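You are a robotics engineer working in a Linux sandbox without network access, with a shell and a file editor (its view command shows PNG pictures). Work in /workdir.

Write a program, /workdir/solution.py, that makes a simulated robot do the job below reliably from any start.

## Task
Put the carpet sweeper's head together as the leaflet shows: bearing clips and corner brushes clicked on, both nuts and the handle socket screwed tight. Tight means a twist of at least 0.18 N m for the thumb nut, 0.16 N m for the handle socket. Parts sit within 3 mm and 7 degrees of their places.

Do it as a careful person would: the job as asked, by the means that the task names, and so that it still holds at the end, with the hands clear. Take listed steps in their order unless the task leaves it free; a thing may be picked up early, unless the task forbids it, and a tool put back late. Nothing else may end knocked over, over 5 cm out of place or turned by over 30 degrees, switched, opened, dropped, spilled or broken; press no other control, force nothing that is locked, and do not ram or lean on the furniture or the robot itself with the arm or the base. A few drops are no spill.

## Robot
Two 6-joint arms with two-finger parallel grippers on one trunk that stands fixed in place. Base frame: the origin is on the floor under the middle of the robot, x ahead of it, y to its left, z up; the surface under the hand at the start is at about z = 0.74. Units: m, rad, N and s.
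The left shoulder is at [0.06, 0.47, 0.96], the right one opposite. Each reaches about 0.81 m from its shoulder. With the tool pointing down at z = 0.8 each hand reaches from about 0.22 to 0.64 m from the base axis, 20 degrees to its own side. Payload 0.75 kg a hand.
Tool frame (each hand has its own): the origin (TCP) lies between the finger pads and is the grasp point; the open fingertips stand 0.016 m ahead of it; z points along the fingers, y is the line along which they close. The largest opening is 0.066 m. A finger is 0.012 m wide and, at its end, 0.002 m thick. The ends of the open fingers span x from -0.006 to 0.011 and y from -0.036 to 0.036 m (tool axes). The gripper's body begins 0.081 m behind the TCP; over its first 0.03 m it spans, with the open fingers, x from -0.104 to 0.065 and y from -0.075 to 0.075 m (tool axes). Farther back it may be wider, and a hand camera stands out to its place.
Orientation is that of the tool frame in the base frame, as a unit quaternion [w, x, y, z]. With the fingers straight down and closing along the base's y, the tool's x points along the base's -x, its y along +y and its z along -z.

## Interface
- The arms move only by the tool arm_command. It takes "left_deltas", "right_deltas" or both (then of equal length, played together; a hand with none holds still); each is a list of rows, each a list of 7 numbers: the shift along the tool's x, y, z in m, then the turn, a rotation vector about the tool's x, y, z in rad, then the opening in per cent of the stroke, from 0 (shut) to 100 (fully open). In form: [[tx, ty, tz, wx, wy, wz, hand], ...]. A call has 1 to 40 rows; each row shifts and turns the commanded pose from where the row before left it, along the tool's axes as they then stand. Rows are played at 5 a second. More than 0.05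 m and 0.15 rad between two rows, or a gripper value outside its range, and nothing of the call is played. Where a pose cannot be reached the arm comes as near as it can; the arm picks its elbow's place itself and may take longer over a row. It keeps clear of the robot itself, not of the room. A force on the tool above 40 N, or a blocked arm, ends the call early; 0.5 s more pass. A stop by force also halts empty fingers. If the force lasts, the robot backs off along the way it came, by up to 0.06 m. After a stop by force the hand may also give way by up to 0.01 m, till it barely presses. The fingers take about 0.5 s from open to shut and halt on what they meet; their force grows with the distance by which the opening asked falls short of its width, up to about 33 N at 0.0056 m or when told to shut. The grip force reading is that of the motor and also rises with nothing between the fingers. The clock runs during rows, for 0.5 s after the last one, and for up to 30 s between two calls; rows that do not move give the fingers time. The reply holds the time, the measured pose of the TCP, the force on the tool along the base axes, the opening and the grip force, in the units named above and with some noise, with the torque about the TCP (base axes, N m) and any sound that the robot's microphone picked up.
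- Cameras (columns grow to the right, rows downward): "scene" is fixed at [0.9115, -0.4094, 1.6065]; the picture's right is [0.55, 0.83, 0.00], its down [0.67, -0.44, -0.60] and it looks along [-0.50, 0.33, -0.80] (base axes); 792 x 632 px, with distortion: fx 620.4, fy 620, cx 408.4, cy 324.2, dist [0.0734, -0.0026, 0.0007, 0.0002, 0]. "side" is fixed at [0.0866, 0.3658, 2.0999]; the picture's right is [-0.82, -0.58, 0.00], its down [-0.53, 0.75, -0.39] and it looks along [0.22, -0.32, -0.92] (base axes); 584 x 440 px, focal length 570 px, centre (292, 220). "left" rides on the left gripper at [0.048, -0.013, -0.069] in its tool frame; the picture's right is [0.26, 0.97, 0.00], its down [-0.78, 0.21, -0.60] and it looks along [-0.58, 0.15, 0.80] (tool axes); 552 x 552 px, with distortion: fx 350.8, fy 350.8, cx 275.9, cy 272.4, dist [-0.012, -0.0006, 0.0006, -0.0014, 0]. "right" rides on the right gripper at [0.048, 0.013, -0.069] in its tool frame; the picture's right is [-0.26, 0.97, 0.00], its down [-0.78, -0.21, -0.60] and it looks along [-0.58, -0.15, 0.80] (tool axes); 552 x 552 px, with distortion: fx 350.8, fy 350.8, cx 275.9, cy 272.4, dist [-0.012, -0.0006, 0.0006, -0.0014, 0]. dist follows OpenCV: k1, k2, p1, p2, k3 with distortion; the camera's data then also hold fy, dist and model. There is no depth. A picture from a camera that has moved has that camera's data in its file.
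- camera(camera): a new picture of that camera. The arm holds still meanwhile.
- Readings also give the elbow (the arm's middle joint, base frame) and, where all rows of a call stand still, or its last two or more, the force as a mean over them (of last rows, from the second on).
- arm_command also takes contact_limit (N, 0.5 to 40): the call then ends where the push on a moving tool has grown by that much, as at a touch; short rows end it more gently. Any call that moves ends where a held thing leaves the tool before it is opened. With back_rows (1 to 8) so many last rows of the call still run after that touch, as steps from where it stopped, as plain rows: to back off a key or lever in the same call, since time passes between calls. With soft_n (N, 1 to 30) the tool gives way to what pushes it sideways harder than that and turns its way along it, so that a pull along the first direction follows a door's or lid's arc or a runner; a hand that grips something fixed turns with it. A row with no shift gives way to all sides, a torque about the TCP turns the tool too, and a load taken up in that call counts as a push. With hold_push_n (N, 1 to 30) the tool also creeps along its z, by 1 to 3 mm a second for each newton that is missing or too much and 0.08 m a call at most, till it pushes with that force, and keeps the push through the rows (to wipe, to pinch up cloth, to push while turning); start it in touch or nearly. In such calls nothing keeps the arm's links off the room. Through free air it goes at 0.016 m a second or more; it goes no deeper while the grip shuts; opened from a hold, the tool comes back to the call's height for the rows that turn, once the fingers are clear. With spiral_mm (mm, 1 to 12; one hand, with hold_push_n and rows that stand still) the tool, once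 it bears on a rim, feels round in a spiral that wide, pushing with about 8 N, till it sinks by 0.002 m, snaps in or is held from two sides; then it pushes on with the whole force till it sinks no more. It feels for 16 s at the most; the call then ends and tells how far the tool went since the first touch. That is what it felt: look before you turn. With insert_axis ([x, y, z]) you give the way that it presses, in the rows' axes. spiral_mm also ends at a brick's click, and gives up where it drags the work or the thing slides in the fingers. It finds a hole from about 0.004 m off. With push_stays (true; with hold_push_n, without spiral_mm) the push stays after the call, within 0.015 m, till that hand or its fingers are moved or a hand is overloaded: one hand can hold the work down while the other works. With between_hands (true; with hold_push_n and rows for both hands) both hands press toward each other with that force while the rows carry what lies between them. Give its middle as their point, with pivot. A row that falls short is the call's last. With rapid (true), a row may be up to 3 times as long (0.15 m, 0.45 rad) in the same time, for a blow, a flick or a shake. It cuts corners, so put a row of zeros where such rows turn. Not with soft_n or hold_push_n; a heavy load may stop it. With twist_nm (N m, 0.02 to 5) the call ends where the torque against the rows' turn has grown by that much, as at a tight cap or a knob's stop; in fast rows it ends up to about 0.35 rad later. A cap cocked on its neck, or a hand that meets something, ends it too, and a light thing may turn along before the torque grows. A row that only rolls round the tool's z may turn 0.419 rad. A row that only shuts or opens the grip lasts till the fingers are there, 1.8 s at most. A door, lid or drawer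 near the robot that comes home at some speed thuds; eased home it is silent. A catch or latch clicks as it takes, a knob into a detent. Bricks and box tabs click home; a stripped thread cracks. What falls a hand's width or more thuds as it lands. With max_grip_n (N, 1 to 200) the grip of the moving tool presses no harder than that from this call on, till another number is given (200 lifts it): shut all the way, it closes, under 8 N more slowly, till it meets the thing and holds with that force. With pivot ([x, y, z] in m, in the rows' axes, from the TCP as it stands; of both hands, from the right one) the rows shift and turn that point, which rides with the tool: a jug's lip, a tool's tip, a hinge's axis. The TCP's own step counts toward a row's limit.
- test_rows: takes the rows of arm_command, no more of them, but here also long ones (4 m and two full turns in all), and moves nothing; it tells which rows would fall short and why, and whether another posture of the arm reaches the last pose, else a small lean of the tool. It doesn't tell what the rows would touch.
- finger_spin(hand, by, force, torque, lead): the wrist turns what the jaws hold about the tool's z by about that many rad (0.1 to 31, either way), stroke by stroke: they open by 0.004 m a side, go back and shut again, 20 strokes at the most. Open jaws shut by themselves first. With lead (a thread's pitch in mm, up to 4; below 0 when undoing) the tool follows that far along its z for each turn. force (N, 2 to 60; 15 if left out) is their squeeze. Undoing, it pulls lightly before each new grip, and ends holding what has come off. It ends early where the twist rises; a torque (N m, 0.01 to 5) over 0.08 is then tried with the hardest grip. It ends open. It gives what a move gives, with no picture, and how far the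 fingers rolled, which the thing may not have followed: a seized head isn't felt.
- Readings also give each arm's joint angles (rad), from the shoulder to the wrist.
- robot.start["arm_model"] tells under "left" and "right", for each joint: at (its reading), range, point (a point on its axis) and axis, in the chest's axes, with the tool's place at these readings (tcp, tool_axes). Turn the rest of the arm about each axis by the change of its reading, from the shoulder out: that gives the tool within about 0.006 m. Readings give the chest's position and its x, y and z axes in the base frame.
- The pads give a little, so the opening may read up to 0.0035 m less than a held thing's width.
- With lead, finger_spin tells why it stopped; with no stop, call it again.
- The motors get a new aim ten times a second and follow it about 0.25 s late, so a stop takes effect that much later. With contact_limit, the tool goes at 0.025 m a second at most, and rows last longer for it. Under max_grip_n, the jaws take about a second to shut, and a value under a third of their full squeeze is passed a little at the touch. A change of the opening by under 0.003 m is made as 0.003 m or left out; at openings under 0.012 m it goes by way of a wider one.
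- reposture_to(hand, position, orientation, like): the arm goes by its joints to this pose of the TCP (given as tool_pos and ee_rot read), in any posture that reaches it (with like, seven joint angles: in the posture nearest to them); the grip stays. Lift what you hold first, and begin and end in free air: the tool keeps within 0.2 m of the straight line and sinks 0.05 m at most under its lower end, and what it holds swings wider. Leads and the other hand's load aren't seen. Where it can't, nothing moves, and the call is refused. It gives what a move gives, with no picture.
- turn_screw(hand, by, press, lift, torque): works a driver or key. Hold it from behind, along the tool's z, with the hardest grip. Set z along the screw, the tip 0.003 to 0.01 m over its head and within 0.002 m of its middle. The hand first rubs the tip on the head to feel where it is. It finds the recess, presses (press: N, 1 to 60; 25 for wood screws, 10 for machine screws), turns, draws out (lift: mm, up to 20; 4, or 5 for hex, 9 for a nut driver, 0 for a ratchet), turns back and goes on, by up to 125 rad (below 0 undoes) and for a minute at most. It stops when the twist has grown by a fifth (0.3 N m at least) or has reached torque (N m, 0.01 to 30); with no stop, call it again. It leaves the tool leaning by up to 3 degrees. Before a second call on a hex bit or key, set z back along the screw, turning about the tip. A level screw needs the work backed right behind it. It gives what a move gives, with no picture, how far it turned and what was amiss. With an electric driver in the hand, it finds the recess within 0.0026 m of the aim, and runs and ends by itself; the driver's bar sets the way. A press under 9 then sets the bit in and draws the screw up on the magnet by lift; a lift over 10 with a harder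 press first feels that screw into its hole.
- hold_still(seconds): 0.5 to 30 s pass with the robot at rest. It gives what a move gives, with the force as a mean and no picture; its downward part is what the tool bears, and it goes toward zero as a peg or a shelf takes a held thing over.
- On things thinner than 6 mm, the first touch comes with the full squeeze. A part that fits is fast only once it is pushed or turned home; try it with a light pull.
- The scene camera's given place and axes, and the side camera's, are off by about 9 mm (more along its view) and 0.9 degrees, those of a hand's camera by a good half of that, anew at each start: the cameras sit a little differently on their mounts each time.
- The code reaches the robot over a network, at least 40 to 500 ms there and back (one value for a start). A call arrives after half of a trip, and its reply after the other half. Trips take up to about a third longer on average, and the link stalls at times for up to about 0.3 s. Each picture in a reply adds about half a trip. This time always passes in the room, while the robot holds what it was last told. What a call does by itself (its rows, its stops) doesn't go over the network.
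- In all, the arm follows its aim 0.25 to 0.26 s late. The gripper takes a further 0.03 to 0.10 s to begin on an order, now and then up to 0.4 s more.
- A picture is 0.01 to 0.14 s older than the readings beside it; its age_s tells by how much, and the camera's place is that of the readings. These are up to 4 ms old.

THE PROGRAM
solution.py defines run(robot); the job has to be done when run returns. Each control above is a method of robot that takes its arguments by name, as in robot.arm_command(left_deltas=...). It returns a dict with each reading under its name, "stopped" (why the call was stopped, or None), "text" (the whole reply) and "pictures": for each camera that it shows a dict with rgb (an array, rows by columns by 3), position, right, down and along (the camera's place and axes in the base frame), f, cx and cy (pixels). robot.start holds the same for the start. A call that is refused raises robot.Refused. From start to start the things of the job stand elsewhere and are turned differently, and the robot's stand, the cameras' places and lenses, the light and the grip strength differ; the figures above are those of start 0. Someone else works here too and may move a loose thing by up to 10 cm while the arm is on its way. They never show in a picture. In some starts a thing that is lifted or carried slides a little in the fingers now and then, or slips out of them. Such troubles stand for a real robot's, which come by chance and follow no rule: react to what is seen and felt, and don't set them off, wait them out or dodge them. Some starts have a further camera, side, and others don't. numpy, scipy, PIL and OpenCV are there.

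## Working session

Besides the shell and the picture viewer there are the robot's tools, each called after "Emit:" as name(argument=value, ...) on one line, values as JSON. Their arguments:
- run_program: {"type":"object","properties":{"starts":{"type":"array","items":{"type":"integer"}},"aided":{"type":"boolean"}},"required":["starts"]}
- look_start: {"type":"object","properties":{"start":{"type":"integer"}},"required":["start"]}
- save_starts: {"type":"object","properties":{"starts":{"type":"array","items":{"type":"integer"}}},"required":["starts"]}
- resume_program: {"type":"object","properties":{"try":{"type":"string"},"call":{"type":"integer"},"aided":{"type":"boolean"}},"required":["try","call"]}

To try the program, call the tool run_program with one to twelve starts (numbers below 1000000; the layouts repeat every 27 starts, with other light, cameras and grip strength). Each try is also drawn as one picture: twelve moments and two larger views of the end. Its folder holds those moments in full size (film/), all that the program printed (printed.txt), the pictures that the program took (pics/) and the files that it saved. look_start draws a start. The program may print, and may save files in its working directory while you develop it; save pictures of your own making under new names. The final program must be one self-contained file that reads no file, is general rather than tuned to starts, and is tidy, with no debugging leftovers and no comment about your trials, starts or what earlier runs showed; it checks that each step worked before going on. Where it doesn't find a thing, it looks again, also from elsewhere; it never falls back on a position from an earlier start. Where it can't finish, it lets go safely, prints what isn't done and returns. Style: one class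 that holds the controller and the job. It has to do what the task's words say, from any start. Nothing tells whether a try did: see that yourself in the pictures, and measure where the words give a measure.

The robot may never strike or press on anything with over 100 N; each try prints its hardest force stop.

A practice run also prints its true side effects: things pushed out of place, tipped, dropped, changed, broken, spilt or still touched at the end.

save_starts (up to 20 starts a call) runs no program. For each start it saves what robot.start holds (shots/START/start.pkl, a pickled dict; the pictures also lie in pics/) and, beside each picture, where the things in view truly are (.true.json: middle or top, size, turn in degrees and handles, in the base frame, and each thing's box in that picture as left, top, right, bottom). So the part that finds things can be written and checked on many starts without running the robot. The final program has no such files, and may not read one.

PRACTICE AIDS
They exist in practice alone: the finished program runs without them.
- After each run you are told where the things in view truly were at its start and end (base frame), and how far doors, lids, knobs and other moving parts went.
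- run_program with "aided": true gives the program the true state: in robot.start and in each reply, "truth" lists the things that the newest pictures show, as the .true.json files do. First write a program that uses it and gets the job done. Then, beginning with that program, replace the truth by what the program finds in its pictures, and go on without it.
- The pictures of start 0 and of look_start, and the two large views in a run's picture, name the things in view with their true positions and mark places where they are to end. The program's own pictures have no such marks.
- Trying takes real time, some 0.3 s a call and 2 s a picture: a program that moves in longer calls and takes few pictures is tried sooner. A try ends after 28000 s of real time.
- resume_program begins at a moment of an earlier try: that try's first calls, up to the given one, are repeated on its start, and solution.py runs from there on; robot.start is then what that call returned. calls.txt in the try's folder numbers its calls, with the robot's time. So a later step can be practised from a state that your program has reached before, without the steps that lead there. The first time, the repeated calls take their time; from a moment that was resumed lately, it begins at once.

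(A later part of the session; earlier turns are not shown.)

```bash
cd /workdir; cat src/work.py
```

```text
from seek import *

PITCH = 0.001
TIGHT = 0.28  # N m as read: the twist that is asked, the friction of the wrist and a margin


class Job(Seek):
    def __init__(self, robot):
        super().__init__(robot)
        self.home = self.held = None

    def prepare(self):
        """Finds out how the cameras and the arms truly stand, where the board lies and where the parts are."""
        for hand in HANDS:
            self.anchor(hand)
        for hand in HANDS:
            self.orient(hand)
        self.reorient()
        self.seek()
        self.home = pose([0.002, 0, 0]) @ self.base.T

    def aim_at(self, hand, target, aside, tries, below=0.001):
        """Moves and looks till the tool stands no farther aside of and below a target, which each look may correct."""
        for _ in range(tries):
            self.shift(hand, target(), 0.012)
            self.see(hand)
            x, y, z = (self.arm[hand].T - target())[:3, 3]
            if math.hypot(x, y) < aside and -below < z < 0.001:
                break

    def lose(self, part, why):
        self.belief.attach(part, None)
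        part.known, part.done, part.threaded = False, False, None
        self.missed_at, self.anywhere, self.anyhow = part.T[:3, 3], True, True
        raise Trouble(f'the {part.kind} {why}')

    def recognise(self, view, part):
        """Takes a part to lie in another pose nearby if the view speaks clearly for that. It is lost if nothing fits."""
        kind = KINDS[part.kind]
        if (part.support or 0) > 0.55 and not kind.stands and any(math.dist(T[:3, 3], part.T[:3, 3]) < 0.005 for T in kind.cradles):
            return
        search = Search(view, [body for body in self.bodies() if body is not part], True)
        rivals = search.find(part.kind, lambda P: np.linalg.norm((P - part.T[:3, 3])[..., :2], axis=-1) < part.shape.radius + 0.025, 1, 3)
        if rivals and rivals[0][0] > max(search.grade(part.kind, part.T)[0] + 0.1, 1) and view.placed:
            body = Body(part.kind, rivals[0][1], shape=part.shape)
            if not any(body.overlaps(other) for other in self.standing_parts() if other is not part):
                self.adopt(part, body.T, view)
                raise Trouble(f'the {part.kind} lies otherwise than it seemed')
        if (part.support or 1) < 0.48:
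            self.lose(part, 'is not where it was')

    def pick(self, part, move):
        hand, planned, self.focus = move.hand, part.T, part
        obstacles = [body for body in self.fixed() if body is not part]
        self.opening[hand] = self.gape(hand, part.T @ move.grip, move.width, obstacles)
        self.travel(hand, self.angles(hand, self.above(hand, part.T @ move.grip, 0.035)))
        self.recognise(self.see(hand), part)
        if part.T[:3, 2] @ planned[:3, 2] < 0:
            raise Trouble(f'the {part.kind} lies the other way round')
        self.aim_at(hand, lambda: raised(part.T @ move.grip, 0.012), 0.002, 1)
        self.aim_at(hand, lambda: part.T @ move.grip, 0.001, 4)
        if not -0.005 < self.grip(hand, 0, max_grip_n=200) - move.width < 0.003:
            self.lose(part, 'was missed')
        self.held = move.width
        self.belief.attach(part, self.arm[hand])
        self.centre(part, move.grip)
        self.rise(hand, 0.025, 0.008)
        part.clicks = 0

    def centre(self, part, grip):
        """The part lies squarely between the fingers, as in this grip, but may have slid along them."""
        held = part.local @ grip
        held = pose(held[:3, 3] * [1, 0, 1], rot(np.cross(held[:3, 1], [0, 1, 0])) @ held[:3, :3])
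        part.local = held @ inv(grip)
        slide, swing = (0.001, 0.04) if part.kind == 'comb' else (0.0015, 0.05)
        doubt = spread([slide, 0.0002, slide], [0.008, swing, 0.012])
        self.belief.reset(part, carried(part.local) @ doubt @ carried(part.local).T)

    def release(self, part, move, parent=None):
        hand = move.hand
        obstacles = [body for body in self.fixed() if body is not part]
        self.belief.attach(part, parent)
        self.belief.loosen(part, spread([0.001, 0.001, 0.0005], 0.015, part.T))
        self.grip(hand, self.gape(hand, self.arm[hand].T, move.width, obstacles, 0.005) or move.width + 0.004)
        self.rise(hand, 0.03, 0.006)
        self.see(hand)

    def put(self, part, move):
        hand = move.hand

        def target(height):
            return raised(move.goal, height) @ inv(part.local)

        self.travel(hand, self.angles(hand, self.above(hand, target(0.025))))
        self.see(hand)
        self.aim_at(hand, lambda: target(0.005), 0.003, 1)
        self.shift(hand, target(-0.0005), 0.003, learn=0)
        self.release(part, move)

    def over(self, part, seat, height):
        """The pose of the tool at which the part that it holds stands so high over a seat of the frame."""
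        return raised(self.frame.T @ seat, height) @ inv(part.local)

    def offsets(self, part, seat):
        """How far each corner of a part stands from its place on a seat, along the frame's axes."""
        return apply(inv(self.frame.T) @ part.T - seat, part.shape.corners)

    def height(self, part, seat):
        return self.offsets(part, seat)[:, 2].max()

    def feel(self, hand, part, seat, start, radius):
        """Lets the part down a little from a height while it circles about its line, so that it finds its way in."""
        share = np.linspace(0, 1, 30)
        spiral = radius * np.minimum(share / 0.4, (1 - share) / 0.1).clip(0, 1) * np.exp(8j * np.pi * share)
        path = [pose([p.real, p.imag, 0]) @ self.over(part, seat, start - 0.0025 * s) for p, s in zip(spiral, share)]
        self.go({hand: [self.angles(hand, T) for T in path]}, learn=0, push=5 * share)

    def lower(self, hand, part, seat, end):
        """Lets the part down to a height over its seat, bit by bit; False if it stays caught on the way."""
        radii = [0.003, 0.002]
        while (height := self.offsets(part, seat)[:, 2].mean()) > end + 0.001:
            goal = max(height - 0.006, end - 0.001)
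            self.shift(hand, self.over(part, seat, goal), 0.004, learn=0, push=2)
            if self.offsets(part, seat)[:, 2].mean() > (height + goal) / 2:
                self.see(hand)
                if self.height(part, seat) < (0.007 if part.kind == 'roller' else max(end + 0.002, 0.0035)):
                    break
                if not radii:
                    return False
                self.feel(hand, part, seat, self.height(part, seat), radii.pop())
        return True

    def press(self, hand, T, force):
        """Pushes straight down at T with a force that grows and fades again; gives the force that was felt."""
        q = self.angles(hand, T)
        free = self.drive({hand: [q] * 7}, learn=0, push=force * np.minimum(np.arange(1, 8) / 5, 1))
        felt = self.reply[hand + '_force'][2] if free else np.inf
        self.drive({hand: [q] * 3}, learn=0, push=[0.6 * force * free, 0.3 * force * free, 2])
        return felt

    def click(self, poses, parts):
        """Presses harder and harder with each hand in turn, till each of the parts has clicked."""
        felt = dict.fromkeys(poses, 0)
        for force, hand in itertools.product((16, 24, 31, 37, 43, 49), poses):
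            if sum(part.clicks for part in parts) < len(parts) and felt[hand] < 34:
                felt[hand] = self.press(hand, poses[hand], force)
        return sum(part.clicks for part in parts) >= len(parts)

    def approach(self, part, move):
        """Carries the part to just over its seat."""
        self.travel(move.hand, self.angles(move.hand, self.above(move.hand, self.over(part, move.seat, KINDS[part.kind].entry + 0.012))))
        self.see(move.hand)

    def hover(self, part, move):
        """Holds the part right over where it first meets its seat."""
        if part.local[2, :3] @ move.grip[:3, 2] < 0.96:
            raise Trouble(f'the {part.kind} has turned in the fingers')
        self.aim_at(move.hand, lambda: self.over(part, move.seat, KINDS[part.kind].entry + 0.003), 0.0008, 2)

    def sits(self, part, seat, high=0.0025):
        """Whether a part stands in line with a seat, and no higher over it than this. Only the roller has much play there."""
        offsets = min((self.offsets(part, seat @ turn) for turn in KINDS[part.kind].turns), key=np.linalg.norm)
        aside, (low, top) = np.abs(offsets.mean(0)[:2]).max(), np.percentile(offsets[:, 2], [0, 100])
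        return aside < (0.002 if part.kind == 'roller' else 0.004) and low > -0.005 and top < high + min((top - low) / 2, 0.0015)

    def confirm(self, part, seat, high=0.0025):
        """Counts a part as done if it has clicked, or if the last picture shows it on its seat."""
        if not part.clicks:
            if (part.support or 1) < 0.42:
                self.lose(part, 'is not seen on its seat')
            if not self.sits(part, seat, high):
                raise Trouble(f'the {part.kind} does not sit right')
        part.done = True

    def insert(self, part, move):
        hand, kind, seat = move.hand, KINDS[part.kind], move.seat
        self.pick(part, move)
        self.approach(part, move)
        for attempt in range(4):
            self.hover(part, move)
            self.belief.loosen(self.frame, spread([3e-4, 3e-4, 5e-5], [3e-4, 3e-4, 0.002]))
            if part.kind in ('comb', 'yoke'):
                self.feel(hand, part, seat, kind.entry + 0.0005, 0.0014 + 0.0005 * attempt)
                self.see(hand)
                if self.height(part, seat) > kind.entry - 0.0012:
                    continue
            if self.lower(hand, part, seat, 0.002 if part.kind in ('clip', 'brush') else 0) or part.kind == 'comb':
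                break
        else:
            raise Trouble(f'the {part.kind} does not go in')
        if part.kind == 'clip' and not self.click({hand: self.over(part, seat, 0)}, [part]):
            raise Trouble('the clip does not click')
        self.see(hand)
        self.release(part, move, self.frame)
        if part.kind == 'roller':
            self.belief.loosen(part, spread([0, 0.003, 0.003], 0))
            self.look_at(part.T[:3, 3], 0.2)
        if part.kind == 'comb':
            self.belief.loosen(part, spread([0, 0.002, 0.003], [0.05, 0, 0]))
            self.look_at(part.T[:3, 3], 0.2, [0.6, 0, -1])
        self.confirm(part, seat, 0.004 if part.kind == 'brush' else 0.0025)

    def poke(self, hand, part):
        """The best pose of the tool, from the part's middle, in which the shut fingers stand on its top; None if there is none."""
        turns = [(rz(yaw) @ ry(np.pi + lean), [0.0086, 0, 0.016] if lean < 0.1 else [-0.0014, 0, 0.015])
                 for yaw in np.radians(range(0, 360, 15)) for lean in np.radians(range(-45, 46, 15))]
        poses = np.array([pose(part.shape.high * UP, R) @ pose(np.negative(tip)) for R, tip in turns])
        costs = self.strain(hand, pose(part.T[:3, 3]) @ poses, self.base.T)
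        obstacles = [body for body in self.around(hand) if body is not part]
        for i in np.argsort(costs):
            if costs[i] < np.inf and self.clearance(hand, pose(part.T[:3, 3]) @ poses[i], 0, obstacles, 0.008) >= 0.008:
                return poses[i]

    def touch(self, hand, part):
        """Sets the shut fingers down on top of a part, and gives the tool's pose there."""
        poke = self.poke(hand, part)
        if poke is None:
            raise Trouble(f'the {hand} hand does not get at the {part.kind}')
        self.focus, self.opening[hand] = part, 0
        self.travel(hand, self.angles(hand, self.above(hand, pose(part.T[:3, 3]) @ poke, 0.03)))
        self.see(hand)
        if (part.support or 1) < 0.3:
            self.lose(part, 'is off its seat')
        self.aim_at(hand, lambda: pose(part.T[:3, 3] + 0.005 * UP) @ poke, 0.0012, 2)
        self.shift(hand, pose(part.T[:3, 3]) @ poke, 0.003, learn=0, push=3)
        return pose(part.T[:3, 3]) @ poke

    def fasten(self):
        """Clicks the corner brushes on. While one hand presses, the other keeps the frame from tipping."""
        for seat in KINDS['brush'].seats:
            self.install('brush', seat)
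        brushes, tops = sorted((part for part in self.parts if part.kind == 'brush'), key=lambda part: part.T[1, 3]), {}
        for hand, part in zip(HANDS, brushes):
            for other in sorted(self.loose(), key=lambda other: part.apart(other, 0.2))[:2]:
                if self.poke(hand, part) is None:
                    self.relay(other, self.base.T, [part.T])
        for hand, part in zip(HANDS, brushes):
            tops[hand] = self.touch(hand, part)
            self.tied = True
        fast = self.click(tops, brushes)
        for hand in HANDS:
            self.rise(hand, 0.03, 0.008)
            self.see(hand)
        self.tied = False
        if not fast:
            raise Trouble('the brushes do not click')

    def thread(self, part, move):
        """Sets a nut or the socket on its stud, with the wrist wound back, and gives it a first turn, unless it is there already."""
        hand, kind = move.hand, KINDS[part.kind]
        seat = move.seat @ pose(R=rz(self.angles(hand, self.frame.T @ move.seat @ move.grip)[5] - WOUND))
        move = move._replace(seat=seat)
        if self.sits(part, seat, kind.entry - 0.003):
            return self.engage(part, move)
        self.pick(part, move)
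        self.approach(part, move)
        for attempt in range(4):
            self.hover(part, move)
            self.feel(hand, part, seat, kind.entry + 0.0005, 0.001 + 0.0006 * attempt)
            self.see(hand)
            if self.height(part, seat) < kind.entry - 0.0015:
                self.engage(part, move)
                return self.stroke(part, False)
        raise Trouble(f'the {part.kind} does not find its stud')

    def engage(self, part, move):
        """From now on the part stands on its stud, and is only turned, with the grip of this move."""
        self.belief.attach(part, self.frame)
        part.local, part.threaded, self.focus = pose(part.local[:3, 3], move.seat[:3, :3]), move, None
        self.belief.reset(part, spread(3e-4, 0.002))

    def wrench(self, hand, part):
        """Turns what the fingers hold on by small steps, and gives the highest twist that it has borne."""
        axis, twist = pose(part.T[:3, 3]), 0
        for T in [axis @ pose(R=rz(-turn)) @ inv(axis) @ self.arm[hand].T for turn in np.arange(0.06, 0.8, 0.06)]:
            self.goal[hand] = self.angles(hand, T)
            if not self.send({hand: [self.goal[hand] + lag(hand, self.goal[hand], 0)]}):
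                break
            twist = max(twist, -self.measured(hand)[:3, 2] @ self.reply[hand + '_moment'])
            if twist > 1.25 * TIGHT:
                break
        return twist

    def stroke(self, part, firm):
        """Turns a part down its thread and winds the wrist back; False if it resisted.

        A light stroke is long and quick. A firm one takes the part in the middle of the pads and ends when it is tight.
        """
        hand, grip, width = part.threaded[:3]
        if self.opening[hand]:
            if (part.support or 1) < 0.3:
                raise Trouble(f'the {part.kind} is not seen on its stud')
            self.aim_at(hand, lambda: part.T @ grip @ pose(firm * np.array([-0.0025, 0, 0.001])), 0.0015, 3, 0.004)
        self.grip(hand, 0, max_grip_n=200 if firm else 15)
        self.anchor(hand)
        if self.reply[hand + '_width'] < width - 0.004:
            raise Trouble(f'the {part.kind} was missed')
        if firm:
            free = self.wrench(hand, part) < TIGHT
        else:
            self.drive({hand: [self.goal[hand]]}, learn=0, push=3)
            free = self.roll(hand, -WOUND, twist_nm=0.12)
        part.local = raised(part.local, -PITCH * (self.arm[hand].q[5] - WOUND) / (2 * np.pi))
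        self.belief.loosen(part, spread([0, 0, 3e-4], 0))
        self.grip(hand, width + 0.014)
        self.shift(hand, pose((part.T @ grip)[:3, 3] + 0.012 * UP, self.arm[hand].T[:3, :3]), learn=0)
        self.roll(hand, WOUND)
        self.see(hand)
        return free

    def screw(self, part):
        """Screws a part that is on its thread down and tight."""
        hand, grip, width, _, seat = part.threaded
        if math.dist(self.arm[hand].T[:3, 3], (part.T @ grip)[:3, 3]) > 0.02 or self.opening[hand] < width:
            self.opening[hand] = width + 0.014
            self.travel(hand, self.angles(hand, self.above(hand, part.T @ grip, 0.03)))
            self.see(hand)
            if (part.support or 1) < 0.3:
                self.lose(part, 'is off its stud')
        free = True
        for _ in range(26):
            firm, free = not free, self.stroke(part, not free)
            if firm and not free:
                self.rise(hand, 0.03, 0.006)
                return self.confirm(part, seat, 0.0045)
        raise Trouble(f'the {part.kind} does not get tight')

    def handles(self, hand, goal):
        """The best pose in which the hand can hold a cradle, both now and with the base at goal; its width and the opening."""
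        if hand == 'right':
            holds = [(T[:3, 3] * [1, 1, 0] + [0, 0, 0.012], 0, 0.031) for T in KINDS['wheel'].cradles]
        else:
            holds = [(T[:3, 3] * [1, 1, 0] + [0, side * 0.063, 0.004], np.pi / 2, 0.024) for T in KINDS['comb'].cradles for side in BOTH]
        options = [(pose(point, rz(yaw + flip) @ ry(np.pi)) @ pose([-0.0036, 0, -0.016]), width) for point, yaw, width in holds for flip in (0, np.pi)]
        poses = np.array([T for T, _ in options])
        costs = self.strain(hand, poses, self.base.T) + self.strain(hand, poses, goal) + np.abs(np.abs(poses[:, 1, 3]) - 0.26)
        for i in np.argsort(costs):
            opening = costs[i] < np.inf and self.gape(hand, *options[i], self.fixed(), 0.005)
            if opening:
                return *options[i], opening
        raise Trouble(f'the {hand} hand finds no hold on the board')

    def drag(self, goal):
        """Slides the board with both hands, till the base stands at goal as seen from it."""
        if math.dist(inv(self.base.T)[:2, 3], inv(goal)[:2, 3]) < 0.02:
            return
        holds = {hand: self.handles(hand, goal) for hand in HANDS}
        for hand, (T, _, opening) in holds.items():
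            self.opening[hand] = opening
            self.travel(hand, self.angles(hand, self.above(hand, T, 0.04)))
            if not self.see(hand).placed:
                raise Trouble(f'the {hand} hand is not where it seemed')
            self.aim_at(hand, lambda: raised(T, 0.02), 0.002, 1)
            self.aim_at(hand, lambda: T, 0.0015, 1)
            self.tied = True
        for hand, (_, width, _) in holds.items():
            if abs(self.grip(hand, 0, max_grip_n=200) - width) > 0.005:
                raise Trouble(f'the {hand} hand has missed its hold on the board')
        first, table = {hand: self.measured(hand) for hand in HANDS}, inv(self.base.T) @ self.room.T
        start, end = inv(self.base.T), inv(goal)
        done = np.eye(4)
        for _ in range(3):
            rest = end @ inv(done @ start)
            far = math.dist((done @ start)[:3, 3], end[:3, 3])
            if far < 0.003:
                break
            ends = {hand: rest @ fk(hand, self.goal[hand]) for hand in HANDS}
            paths = {hand: [ik(hand, between(fk(hand, self.goal[hand]), ends[hand], share)) for share in eased(int(far / 0.008) + 4)] for hand in HANDS}
            if not self.drive(paths, learn=0):
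                break
            done = planar([first[hand][:3, 3] for hand in HANDS], [self.measured(hand)[:3, 3] for hand in HANDS])
        done = planar([first[hand][:3, 3] for hand in HANDS], [self.measured(hand)[:3, 3] for hand in HANDS])
        self.base.local = inv(done @ start)
        self.belief.loosen(self.base, 2 * self.shove())
        for hand in HANDS:
            self.anchor(hand)
        for part in self.loose():
            if on_mat(part.T[:3, 3]) < 0:
                part.local = level(self.base.T @ table) @ inv(self.room.T) @ part.T
        self.room.local = level(self.base.T @ table)
        for hand, (_, _, opening) in holds.items():
            self.grip(hand, opening)
        for hand in HANDS:
            self.rise(hand, 0.05, 0.008)
            self.see(hand)
        self.room.local, self.tied = level(self.base.T @ table), False
        if math.dist(inv(self.base.T)[:2, 3], end[:2, 3]) > 0.015:
            raise Trouble('the board does not get there')

    def workplace(self):
        """The pose of the base, as seen from the board, at which the right arm reaches all seats from above."""
        board = inv(self.home)
        y = max(board[1, 3] - 0.175, -0.2)
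        x = SHOULDER['right'][0] - 0.08 + math.sqrt(0.565 ** 2 - (y - SHOULDER['right'][1]) ** 2)
        return inv(pose([x, y, 0], rz(min(0, 4 * (x - 0.472)))) @ inv(level(board)) @ board)

    def tidy(self):
        """Moves the parts onto the mat that the board would shove, leave behind or carry out of reach."""
        later = self.workplace()
        for part in sorted(self.loose(), key=lambda part: -part.shape.radius):
            corners = apply(part.T, part.shape.corners)
            off = on_mat(corners).min() < -min(0.3 * part.shape.radius, 0.02) or corners[:, 2].min() < -0.002
            if KINDS[part.kind].stands and (off or self.cramped(part.T[:3, 3], later)):
                self.relay(part, later)

    def relay(self, part, later, shunned=()):
        """Puts a part down at a better place on the mat; False if there is no way."""
        move = self.plan(part, KINDS[part.kind].seats[0], later, shunned)
        return bool(move) and self.carry(part, move)

    def carry(self, part, move):
        self.pick(part, move)
        self.put(part, move)
        return True

    def suppose(self, other, T, part, seat):
        """The plan for a part if another one lay at T."""
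        lies, other.local = other.local, T
        move, other.local = self.plan(part, seat), lies
        return move

    def clear_way(self, part, seat):
        """Moves aside what keeps a part from its seat; or else slides the board back and moves the part from there."""
        for other in sorted((other for other in self.loose() if other is not part), key=lambda other: part.apart(other, 0.1)):
            move = self.suppose(other, pose([2, 0, 0]), part, seat)
            aside = move and self.plan(other, KINDS[other.kind].seats[0], self.base.T, (part.T, move.goal))
            if aside and self.suppose(other, aside.goal, part, seat):
                return self.carry(other, aside)
        self.drag(self.home)
        if not self.relay(part, self.workplace()):
            raise Trouble(f'no way to bring the {part.kind} to its seat')

    def install(self, name, seat):
        """Brings a part of this name to a seat, by way of the mat if it has to be taken anew, and fits it."""
        for _ in range(10):
            self.drag(self.workplace())
            parts = sorted((part for part in self.parts if part.kind == name), key=lambda part: math.dist(part.T[:3, 3], seat[:3, 3]))
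            if parts[0].done and math.dist(parts[0].T[:3, 3], seat[:3, 3]) < 0.01:
                return
            part = next(part for part in parts if not part.done)
            if part.threaded:
                return self.screw(part)
            if name not in ('clip', 'nut', 'socket') and self.sits(part, seat):
                self.belief.attach(part, self.frame)
                return self.confirm(part, seat)
            move = self.plan(part, seat)
            if not move:
                self.clear_way(part, seat)
            elif move.seat is None:
                self.carry(part, move)
            elif name in ('nut', 'socket'):
                self.thread(part, move)
            else:
                return self.insert(part, move)
        raise Trouble(f'the {name} does not get to its seat')

    def put_away(self, hand, part):
        """Sets down what the hand holds, wherever there is room."""
        places, fees = self.free_places(part)
        places = (places[:, None] @ KINDS[part.kind].turns).reshape(-1, 4, 4)
        tools = places @ inv(part.local)
        costs = self.strain(hand, tools, self.base.T) + np.repeat(fees, len(KINDS[part.kind].turns)) - places[:, 2, 2] / 2
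        for lift, i in itertools.product((0, 0.003, 0.008, 0.02), np.argsort(costs)[:100]):
            if costs[i] < np.inf and self.gape(hand, raised(tools[i], lift), self.held, self.fixed()):
                return self.put(part, Move(hand, inv(part.local), self.held, raised(places[i], lift), None))
        raise Trouble(f'no place to put the {part.kind} down')

    def withdraw(self):
        """Takes the hands clear of the work, and empties them."""
        self.tied = False
        for hand in HANDS:
            self.anchor(hand)
            part, width = self.load(hand), self.reply[hand + '_width']
            if part and width < self.held - 0.005:
                with contextlib.suppress(Trouble):
                    self.lose(part, 'has slipped out')
            if not self.load(hand) and self.opening[hand] == 0:
                self.grip(hand, min(OPEN, width + 0.008))
            if self.clearance(hand, self.arm[hand].T, self.width(hand), self.fixed(), 0.015, self.load(hand)) < 0.015:
                self.rise(hand, 0.03, 0.006)
        for hand in HANDS:
            if self.load(hand):
                self.see(hand)
                self.put_away(hand, self.load(hand))

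    def persist(self, action, *details):
        """Does a step. After a setback it takes the hands clear, finds what has gone astray and tries anew."""
        for attempt in range(8):
            try:
                if attempt:
                    self.withdraw()
                    if self.home is not None:
                        self.reorient()
                        self.seek()
                action(*details)
                return True
            except (Trouble, ValueError, self.robot.Refused) as trouble:
                print(f'Setback: {trouble}.')
                if isinstance(trouble, Missing):
                    break
        return False

    def steps(self):
        yield self.prepare,
        yield self.tidy,
        yield lambda: self.drag(self.workplace()),
        for name, kind in KINDS.items():
            for seat in kind.seats:
                yield self.install, name, seat
            if name == 'brush':
                yield self.fasten,

    def finish(self):
        """Empties the hands, slides the board back to where it lay and takes the hands clear."""
        self.parts = [part for part in self.parts if part.known]
        self.persist(self.withdraw)
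        if self.home is not None and not self.persist(self.drag, self.home):
            print('Not done: the board is not back in its place.')
        for hand in HANDS:
            self.persist(self.park, hand)

    def run(self):
        whole = all(self.persist(*step) for step in self.steps())
        left = [part.kind for part in self.parts if not part.done or part.kind in ('clip', 'brush') and not part.clicks]
        print('The sweeper is put together.' if whole else f'Not done: {", ".join(left)}.')
        self.finish()
```

```bash
cd /workdir; cat src/motion.py src/plan.py
```

```text
import collections
import contextlib
from sight import *

OPEN, WOUND = 0.066, -2.65
COMPLIANCE = np.array([3.5, 3.55, 2, 9, 6, 9]) / 1000
Move = collections.namedtuple('Move', 'hand grip width goal seat')


class Trouble(Exception):
    """A step didn't go as planned."""


def lag(hand, q, way):
    """How far ahead of its reading each soft joint has to be aimed while it turns the given way."""
    load = loads(hand, q)
    friction = np.array([2, 8, 5.5, 2, 2, 2.8]) + np.abs(load) * [0, 1.9, 0, 5, 7, 0]
    return (way * friction - load * [0, 3.55, 2, 9, 6, 0]) / 1000


def between(A, B, share):
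    return pose(A[:3, 3] + share * (B[:3, 3] - A[:3, 3]), A[:3, :3] @ rot(share * gap(A, B)[3:]))


def raised(T, height):
    return pose([0, 0, height]) @ T


def eased(count):
    """Shares of a way, row by row, that begin and end gently."""
    speed = np.minimum(np.minimum(np.arange(1, count + 1) / 2, (np.arange(count, 0, -1) / 3.5) ** 1.5), 1)
    return np.cumsum(speed) / speed.sum()


class Motion(Sight):
    def __init__(self, robot):
        super().__init__(robot)
        self.aim, self.goal, self.way, self.trim = {}, {}, {}, {}
        self.tied, self.halt = False, None
        self.opening = {hand: self.reply[hand + '_width'] for hand in HANDS}

    def anchor(self, hand):
        """Gives the arm an aim that is known exactly, and at which it stays where it is."""
        q = self.arm[hand].q
        aim = q + lag(hand, q, 0)
        T = fk(hand, aim)
        turn = np.roll(Rotation.from_matrix(T[:3, :3]).as_quat(), 1)
        self.take(self.robot.reposture_to(hand=hand, position=T[:3, 3].tolist(), orientation=turn.tolist()))
        self.aim[hand], self.goal[hand], self.way[hand], self.trim[hand] = aim, q, np.zeros(6), np.zeros(6)

    def send(self, aims, **options):
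        """Plays rows of joint aims, split up where they are too long. True if nothing stopped them."""
        steps, last = [], {hand: self.aim[hand] for hand in aims}
        for row in zip(*aims.values()):
            row = dict(zip(aims, row))
            sizes = [np.linalg.norm(gap(fk(hand, last[hand]), fk(hand, row[hand])).reshape(2, 3), axis=1) for hand in aims]
            rolls = all(np.array_equal(row[hand][:5], last[hand][:5]) for hand in aims)
            count = int(np.max(np.array(sizes) / [0.047, 0.41 if rolls else 0.14])) + 1
            steps += [{hand: last[hand] + (row[hand] - last[hand]) * (i + 1) / count for hand in aims} for i in range(count)]
            last = row
        for first in range(0, len(steps), 40):
            rows = {hand + '_deltas': [] for hand in aims}
            for step in steps[first:first + 40]:
                for hand, q in step.items():
                    row = gap(fk(hand, self.aim[hand]), fk(hand, q)).round(12).tolist()
                    rows[hand + '_deltas'].append(row + [min(100.0, 100 * self.opening[hand] / OPEN)])
                    self.aim[hand] = q
            reply = self.take(self.robot.arm_command(**rows, **options))
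            if reply['stopped'] or 'now the measured' in reply['text']:
                self.halt = reply['stopped'] or 'an arm fell short'
                for hand in aims:
                    self.anchor(hand)
                return False
        return True

    def standing(self, hand):
        """The joint readings, but for the small wobble of the tool about its point."""
        q, T = self.arm[hand].q, self.measured(hand)
        play = lag(hand, q, 1) - lag(hand, q, 0)
        wobble = np.linalg.pinv(np.linalg.inv(jacobian(hand, q))[:, 3:] / play[:, None]) @ ((q - self.goal[hand]) / play)
        return ik(hand, pose(T[:3, 3], rot(-wobble) @ T[:3, :3]))

    def drive(self, paths, learn=0.6, push=0.0, **options):
        """Takes the joints' readings along paths, aiming ahead by what they lag, and by a downward push in N."""
        aims = {}
        for hand, path in paths.items():
            q, aims[hand] = self.standing(hand), []
            for goal, force in zip(path, np.broadcast_to(push, len(path))):
                self.trim[hand] *= math.exp(-np.linalg.norm(goal - q) / 0.3)
                self.way[hand] += (np.sign(goal - q) - self.way[hand]) * (1 - np.exp(-np.abs(goal - q) / 0.001))
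                aims[hand].append(goal + lag(hand, goal, self.way[hand]) + self.trim[hand] - force * COMPLIANCE * jacobian(hand, goal)[2])
                q = self.goal[hand] = goal
        if not self.send(aims, **options):
            return False
        for hand, path in paths.items():
            self.trim[hand] += learn * np.clip(path[-1] - self.standing(hand), -0.01, 0.01)
        return True

    def angles(self, hand, T):
        q = self.arm[hand].angles(T)
        if not reaches(hand, fk(hand, q), -0.003):
            raise Trouble(f'the {hand} arm does not reach')
        return q

    def line(self, hand, T, step=0.02):
        """Joint path along a straight line to T."""
        start, end = fk(hand, self.standing(hand)), fk(hand, self.angles(hand, T))
        size = np.linalg.norm(gap(start, end).reshape(2, 3), axis=1) / [step, 6 * step]
        count = int(size.max() + min(2.5, 1.5 * size.max())) + 1
        return [ik(hand, between(start, end, share)) for share in eased(count)]

    def go(self, paths, **options):
        """Drives along paths that ought to be free."""
        if not self.drive(paths, **options):
            raise Trouble(self.halt)

    def shift(self, hand, T, step=0.02, **options):
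        self.go({hand: self.line(hand, T, step)}, **options)

    def grip(self, hand, opening, **options):
        """Opens or shuts the fingers, and gives their width."""
        if abs(opening - self.opening[hand]) > 0.001:
            self.opening[hand] = opening
            self.send({hand: [self.aim[hand]]}, **options)
        return self.reply[hand + '_width']

    def roll(self, hand, angle, step=0.4, **options):
        """Turns the last joint alone to an angle. True if nothing stopped it."""
        self.goal[hand] = np.append(self.goal[hand][:5], angle)
        angles = np.linspace(self.aim[hand][5], angle, int(abs(angle - self.aim[hand][5]) / step) + 2)[1:]
        return self.send({hand: [np.append(self.aim[hand][:5], turned) for turned in angles]}, **options)

    def load(self, hand):
        return next((part for part in self.parts if part.parent is self.arm[hand]), None)

    def clearance(self, hand, T, opening, obstacles, most=0.02, load=None):
        """How near to the obstacles the hand and its load would be at T; without an opening, all but the fingers."""
        moving = [Body('', T @ pose([0, side * opening / 2, 0]), shape=SHAPES[side]) for side in BOTH if opening is not None]
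        moving += [Body('', T @ body.local, shape=body.shape) for body in (self.palm[hand], load) if body]
        return min(a.apart(b, most) for a in moving for b in obstacles)

    def around(self, hand):
        """All that the hand could run into."""
        return [body for body in self.bodies() if body.parent is not self.arm[hand]]

    def fixed(self):
        """All that doesn't move with the hands."""
        return [body for body in self.bodies() if body.parent not in self.arm.values()]

    def width(self, hand):
        return max(self.opening[hand], self.reply[hand + '_width'])

    def above(self, hand, T, least=0.0):
        """The lowest pose over T at which the hand and its load are clear of everything."""
        for height in np.arange(least, 0.12, 0.005):
            if self.clearance(hand, raised(T, height), self.width(hand), self.fixed(), 0.01, self.load(hand)) >= 0.01:
                return raised(T, height)
        return raised(T, 0.05)

    def rise(self, hand, least=0.02, step=0.012):
        T = self.above(hand, self.arm[hand].T, least)
        while not reaches(hand, fk(hand, self.arm[hand].angles(T)), -0.003) and T[2, 3] > self.arm[hand].T[2, 3]:
            T = raised(T, -0.005)
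        self.shift(hand, T, step, learn=0)

    def route(self, hand, goal):
        """A joint path to the goal that goes up, across and down, as low as is safe."""
        arm, start, load = self.arm[hand], self.standing(hand), self.load(hand)
        obstacles, mat = self.around(hand), inv(self.base.T)[2, 3]

        def over(q, height, inward):
            T = fk(hand, q)
            T = raised(T, max(0, mat + height - T[2, 3]))
            T[:2, 3] += inward * (SHOULDER[hand][:2] * [6, 0.55] - T[:2, 3])
            wrist = T[:3, 3] - HAND * T[:3, 2] - SHOULDER[hand]
            T[:2, 3] -= unit(wrist[:2]) * max(0, math.hypot(*wrist[:2]) - math.sqrt(max(0.595 ** 2 - wrist[2] ** 2, 0)))
            return ik(hand, T)

        def room(q):
            return self.clearance(hand, self.base.T @ fk(hand, arm.bent(q)), self.width(hand), obstacles, load=load)

        near = min(room(start), room(goal), 0.02) - 0.003
        for spare, inward, height in itertools.product((0.02, 0.004), (0, 0.3, 0.8), (0, 0.08, 0.11, 0.14, 0.18, 0.23, 0.29)):
            corners = start, over(start, height, 0), over(start, height, inward), over(goal, height, inward), over(goal, height, 0), goal
            if np.isnan(corners).any():
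                continue
            path = np.vstack([np.linspace(a, b, int(np.abs(b - a).max() / 0.03) + 2)[1:] for a, b in zip(corners, corners[1:])])
            path = np.vstack([start, path])
            poses = [fk(hand, q) for q in path]
            sizes = np.array([np.linalg.norm(gap(a, b).reshape(2, 3), axis=1) for a, b in zip(poses, poses[1:])])
            time = np.concatenate([[0], np.cumsum((sizes / [0.036, 0.125]).max(1) + 1e-6)])
            path = np.column_stack([np.interp(eased(int(time[-1]) + 3) * time[-1], time, joint) for joint in path.T])
            ends = np.array([min(math.dist(fk(hand, q)[:2, 3], T[:2, 3]) for T in (poses[0], poses[-1])) for q in path])
            if all(room(path[i]) >= min(near + 0.5 * ends[i], spare) for i in self.rng.permutation(len(path))):
                return path
        raise Trouble(f'no free way for the {hand} arm')

    def travel(self, hand, goal):
        """Moves through free air to joint readings, with the other arm out of the way."""
        other = HANDS[hand == 'right']
        if abs(self.measured(other)[1, 3] - fk(hand, goal)[1, 3]) < 0.4 and not self.tied:
            self.park(other)
        self.go({hand: self.route(hand, goal)})
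        self.anchor(hand)

    def park(self, hand):
        side = 1 if hand == 'left' else -1
        goal = ik(hand, pose([0.36, side * 0.47, 0.99], ry(np.pi)))
        if np.abs(goal - self.arm[hand].q).max() > 0.1:
            self.go({hand: self.route(hand, goal)})

    def viewpoint(self, hand, point, distance, along):
        """Joint readings from which the hand's camera sees a point from about this far along this line, after their cost."""
        count, arm = 3000, self.arm[hand]
        line = unit(along + self.rng.normal(size=(count, 3)) * self.rng.choice([0.03, 0.15, 0.4], (count, 1)))
        far = distance * np.exp(np.abs(self.rng.normal(size=count)) * self.rng.choice([-0.08, 0.15, 0.4], count))
        across = unit(np.cross(line, self.rng.normal(size=(count, 3))))
        T = np.tile(np.eye(4), (count, 1, 1))
        T[:, :3, :3], T[:, :3, 3] = np.stack([across, np.cross(line, across), line], -1) @ rx(-0.2), point - line * far[:, None]
        T = T @ inv(self.lens[hand].local)
        read = inv(self.base.T) @ T
        cost = 6 * (1 - line @ along) + 3 * np.log(far / distance) ** 2 + 0.2 * (1 + T[:, 2, 2])
        cost += 0.06 * np.linalg.norm(ik(hand, read) - arm.q, axis=1)
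        cost[~reaches(hand, read, 0.014) | (T[:, 2, 2] > -0.35) | ((read[:, 0, 3] < 0.26) & (read[:, 2, 3] < 0.93))] = np.inf
        for i in np.argsort(cost)[:300]:
            if cost[i] < np.inf and self.clearance(hand, T[i], OPEN, self.fixed(), 0.03) >= 0.03:
                return cost[i], hand, arm.angles(T[i])
        return np.inf, hand, None
from motion import *


class Plan(Motion):
    def free_places(self, part):
        """Poses in which the part can be put down, and their costs: the more room around it, the better."""
        kind, others = KINDS[part.kind], [body for body in (self.board, self.frame, *self.standing_parts()) if body is not part]
        if not kind.stands:
            free = [T for T in kind.cradles if not any(Body('', T, shape=part.shape).overlaps(other) for other in others[2:])]
            return np.array(free).reshape(-1, 4, 4), np.zeros(len(free))
        others += [Body('brush', T, shape=SHAPES['brush']) for T in KINDS['brush'].seats]
        cell, size, eye = 0.004, (120, 250), np.array([0, 0, 10.0])
        corner = self.board.shape.middle[:2] - np.multiply(size, cell / 2)
        grid = (np.indices(size).transpose(1, 2, 0) + 0.5) * cell + corner
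        rays = np.insert(grid.reshape(-1, 2), 2, -eye[2], axis=1)
        depth = np.min([body.shape.cast(apply(inv(body.T), eye), rays @ body.T[:3, :3], -0.001)[0] for body in (*others, self.room, self.platform)], axis=0)
        inside = np.min([0.18, 0.44] - np.abs(grid - self.board.shape.middle[:2]), axis=-1)
        free = ((1 - depth.reshape(size)) * eye[2] < 0.003) & (inside > 0.015 - 0.3 * part.shape.radius)
        room = (cv2.distanceTransform(free.astype(np.uint8), cv2.DIST_L2, 5) - 0.5) * cell
        spots, shape = grid[::2, ::2][(np.minimum(room, inside - 0.013) > 0.012)[::2, ::2]], part.shape
        body = np.stack(np.meshgrid(*(np.linspace(a, b, int((b - a) / 0.012) + 2) for a, b in zip(shape.low, shape.high))), -1).reshape(-1, 3)
        places, gaps = [], []
        for rest, period in kind.rests[:kind.stands]:
            yaws = range(0, max(period, 1), 15)
            count = min(600, 600000 // (len(yaws) * len(kind.turns) * len(kind.grips)))
            for yaw in yaws:
                T = shape.resting(rz(math.radians(yaw)) @ rest, np.zeros(3))
                cells = ((np.unique(apply(T, body)[:, :2].round(4), axis=0) + spots[:, None] - corner) // cell).astype(int)
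                left = room[cells[..., 0].clip(0, size[0] - 1), cells[..., 1].clip(0, size[1] - 1)].min(1)
                for i in self.rng.permutation(np.flatnonzero(left > 0.006))[:count]:
                    places.append(pose([*spots[i], 0]) @ T)
                    gaps.append(left[i])
        return np.array(places).reshape(-1, 4, 4), 0.6 * np.maximum(1 - np.array(gaps) / 0.035, 0)

    def loose(self):
        """The parts that lie about and could as well lie elsewhere."""
        return [part for part in self.standing_parts() if not part.done and not part.threaded]

    def obstructed(self, part, seat):
        """Whether a loose part lies where this one has to come down onto its seat."""
        ways = [Body('', raised(self.frame.T @ seat, height), shape=part.shape) for height in (0, 0.012, 0.024)]
        return any(body.apart(other, 0.007) < 0.007 for other in self.loose() if other is not part for body in ways)

    def strain(self, hand, T, base):
        """A cost for each tool pose, while the base stands at this pose: upright, near and level is best."""
        cost = 1.5 * (1 + T[..., 2, 2]) + 2 * np.abs(T[..., 2, 1])
        T = inv(base) @ T
        palm = T[..., :3, 3] - 0.1 * T[..., :3, 2]
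        good = (cost < 1.2) & (np.abs(T[..., 2, 1]) < 0.3) & (T[..., 0, 3] > 0.222) & ((palm[..., 0] > 0.255) | (palm[..., 2] > 0.93))
        good[good] = reaches(hand, T[good], 0.012)
        return np.where(good, cost + 12 * np.maximum(stretch(hand, T) - 0.555, 0) + 40 * np.maximum(0.26 - T[..., 0, 3], 0), np.inf)

    def cramped(self, points, base, margin=0.0):
        """Whether points of the board are close to the robot or to the wall, while the base stands at this pose."""
        points = apply(inv(base), points)
        return (points[..., 0] < 0.265 + margin) | (apply(inv(self.room.T) @ self.base.T, points)[..., 1] < margin - 0.585)

    def table(self, part, places, base):
        """The cost of each grip of each hand on the part at each of the places, in each of its equal turns."""
        kind = KINDS[part.kind]
        held = kind.turns[:, None] @ kind.grips
        tips = np.array([[x, y, z, 1] for x, z in ((0.0086, 0.016), (-0.0014, 0.015), (0.068, -0.062), (-0.09, -0.085)) for y in (0,)]).T
        costs = np.empty((len(places), len(HANDS), *held.shape[:2]), np.float32)
        for first in range(0, len(places), 100):
            T = places[first:first + 100, None, None] @ held
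            floor = (places[first:first + 100, 2, :3] @ part.shape.corners.T).min(1) + places[first:first + 100, 2, 3]
            clear = (T[..., 2, :] @ tips - [0, 0, 0.012, 0.012]).min(-1) > floor[:, None, None] + 0.0007
            for i, hand in enumerate(HANDS):
                costs[first:first + 100, i] = np.where(clear, self.strain(hand, T, base) + kind.costs / 2, np.inf)
        return costs

    def gape(self, hand, T, width, obstacles, most=0.008):
        """How far the fingers may open at T around a thing so wide; None if the hand has no room there."""
        if self.clearance(hand, T, None, obstacles, 0.008) >= 0.008:
            for margin in (most, 0.005, 0.003):
                opening = min(width + 2 * min(margin, most), OPEN)
                if all(self.clearance(hand, raised(T, h), opening, obstacles, 0.002) > margin / 16 for h in (0, 0.012)):
                    return opening

    def plan(self, part, seat, later=None, shunned=()):
        """The first move of the cheapest way to bring a part to its seat, by putting it down and taking it anew.

        None if there is no way. With later, a pose of the base, the move ends on the mat, far from the shunned poses,
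        and the rest is reckoned from there.
        """
        kind, obstacles = KINDS[part.kind], [body for body in self.fixed() if body is not part]
        if later is None and self.obstructed(part, seat):
            return None
        places, fees = self.free_places(part)
        if part.kind in ('nut', 'socket'):
            shunned = [*shunned, KINDS['brush'].seats[0]]
        for T in shunned:
            fees += 12 * np.exp(-np.linalg.norm(places[:, :2, 3] - T[:2, 3], axis=1) / (part.shape.radius + 0.02))
        fees += 3 * self.cramped(places[:, :3, 3], self.base.T if later is None else later, 0.01)
        places, fees = np.vstack([[part.T, self.frame.T @ seat], places]), np.concatenate([[np.inf, 0], fees + 1])
        costs = self.table(part, places, self.base.T)
        onward = costs if later is None else self.table(part, places, later)
        leaning = -(places[1] @ kind.turns[:, None] @ kind.grips)[..., 2, 2] < math.cos(kind.lean + 0.05)
        costs[1][:, leaning] = onward[1][:, leaning] = np.inf
        least, least_onward, checked = costs.min(2), onward.min(2), set()

        def step(table, values, here):
            """For each hand and grip the best place to go to, and the cost from each of the places here on."""
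            total = table + (values + fees)[:, None, None]
            return total.argmin(0), (table[here] + total.min(0)).reshape(len(table[here]), -1)

        def feasible(place, side, grip):
            turn = costs[place, side, :, grip].argmin()
            if (place, side, turn, grip) not in checked:
                if not self.gape(HANDS[side], places[place] @ kind.turns[turn] @ kind.grips[grip], kind.widths[grip], obstacles):
                    costs[place, side, turn, grip] = np.inf
                    least[place, side, grip] = costs[place, side, :, grip].min()
                    if later is None:
                        least_onward[place, side, grip] = least[place, side, grip]
                    return False
                checked.add((place, side, turn, grip))
            return True

        for _ in range(600):
            values, stages = np.where(np.arange(len(places)) == 1, 0, np.inf), []
            for _ in range(3):
                stages.append(step(least_onward, values, slice(None)))
                values = np.minimum(values, stages[-1][1].min(1))
            if later is not None:
                values = np.where(np.arange(len(places)) == 1, np.inf, np.minimum(values, 20))
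            moves, place = [], 0
            for goals, totals in [step(least, values, slice(1))] + stages[::-1] * (later is None):
                if place != 1 and np.isfinite(totals[place].min()):
                    side, grip = divmod(totals[place].argmin(), len(kind.grips))
                    moves.append((place, side, grip, goals[side, grip]))
                    place = goals[side, grip]
            if not moves:
                return None
            if all(feasible(end, side, grip) for start, side, grip, goal in moves for end in (start, goal)):
                start, side, grip, goal = moves[0]
                first, second = (kind.turns[costs[end, side, :, grip].argmin()] for end in (start, goal))
                return Move(HANDS[side], first @ kind.grips[grip], kind.widths[grip], places[goal] @ second @ inv(first),
                            seat @ second @ inv(first) if goal == 1 else None)
```

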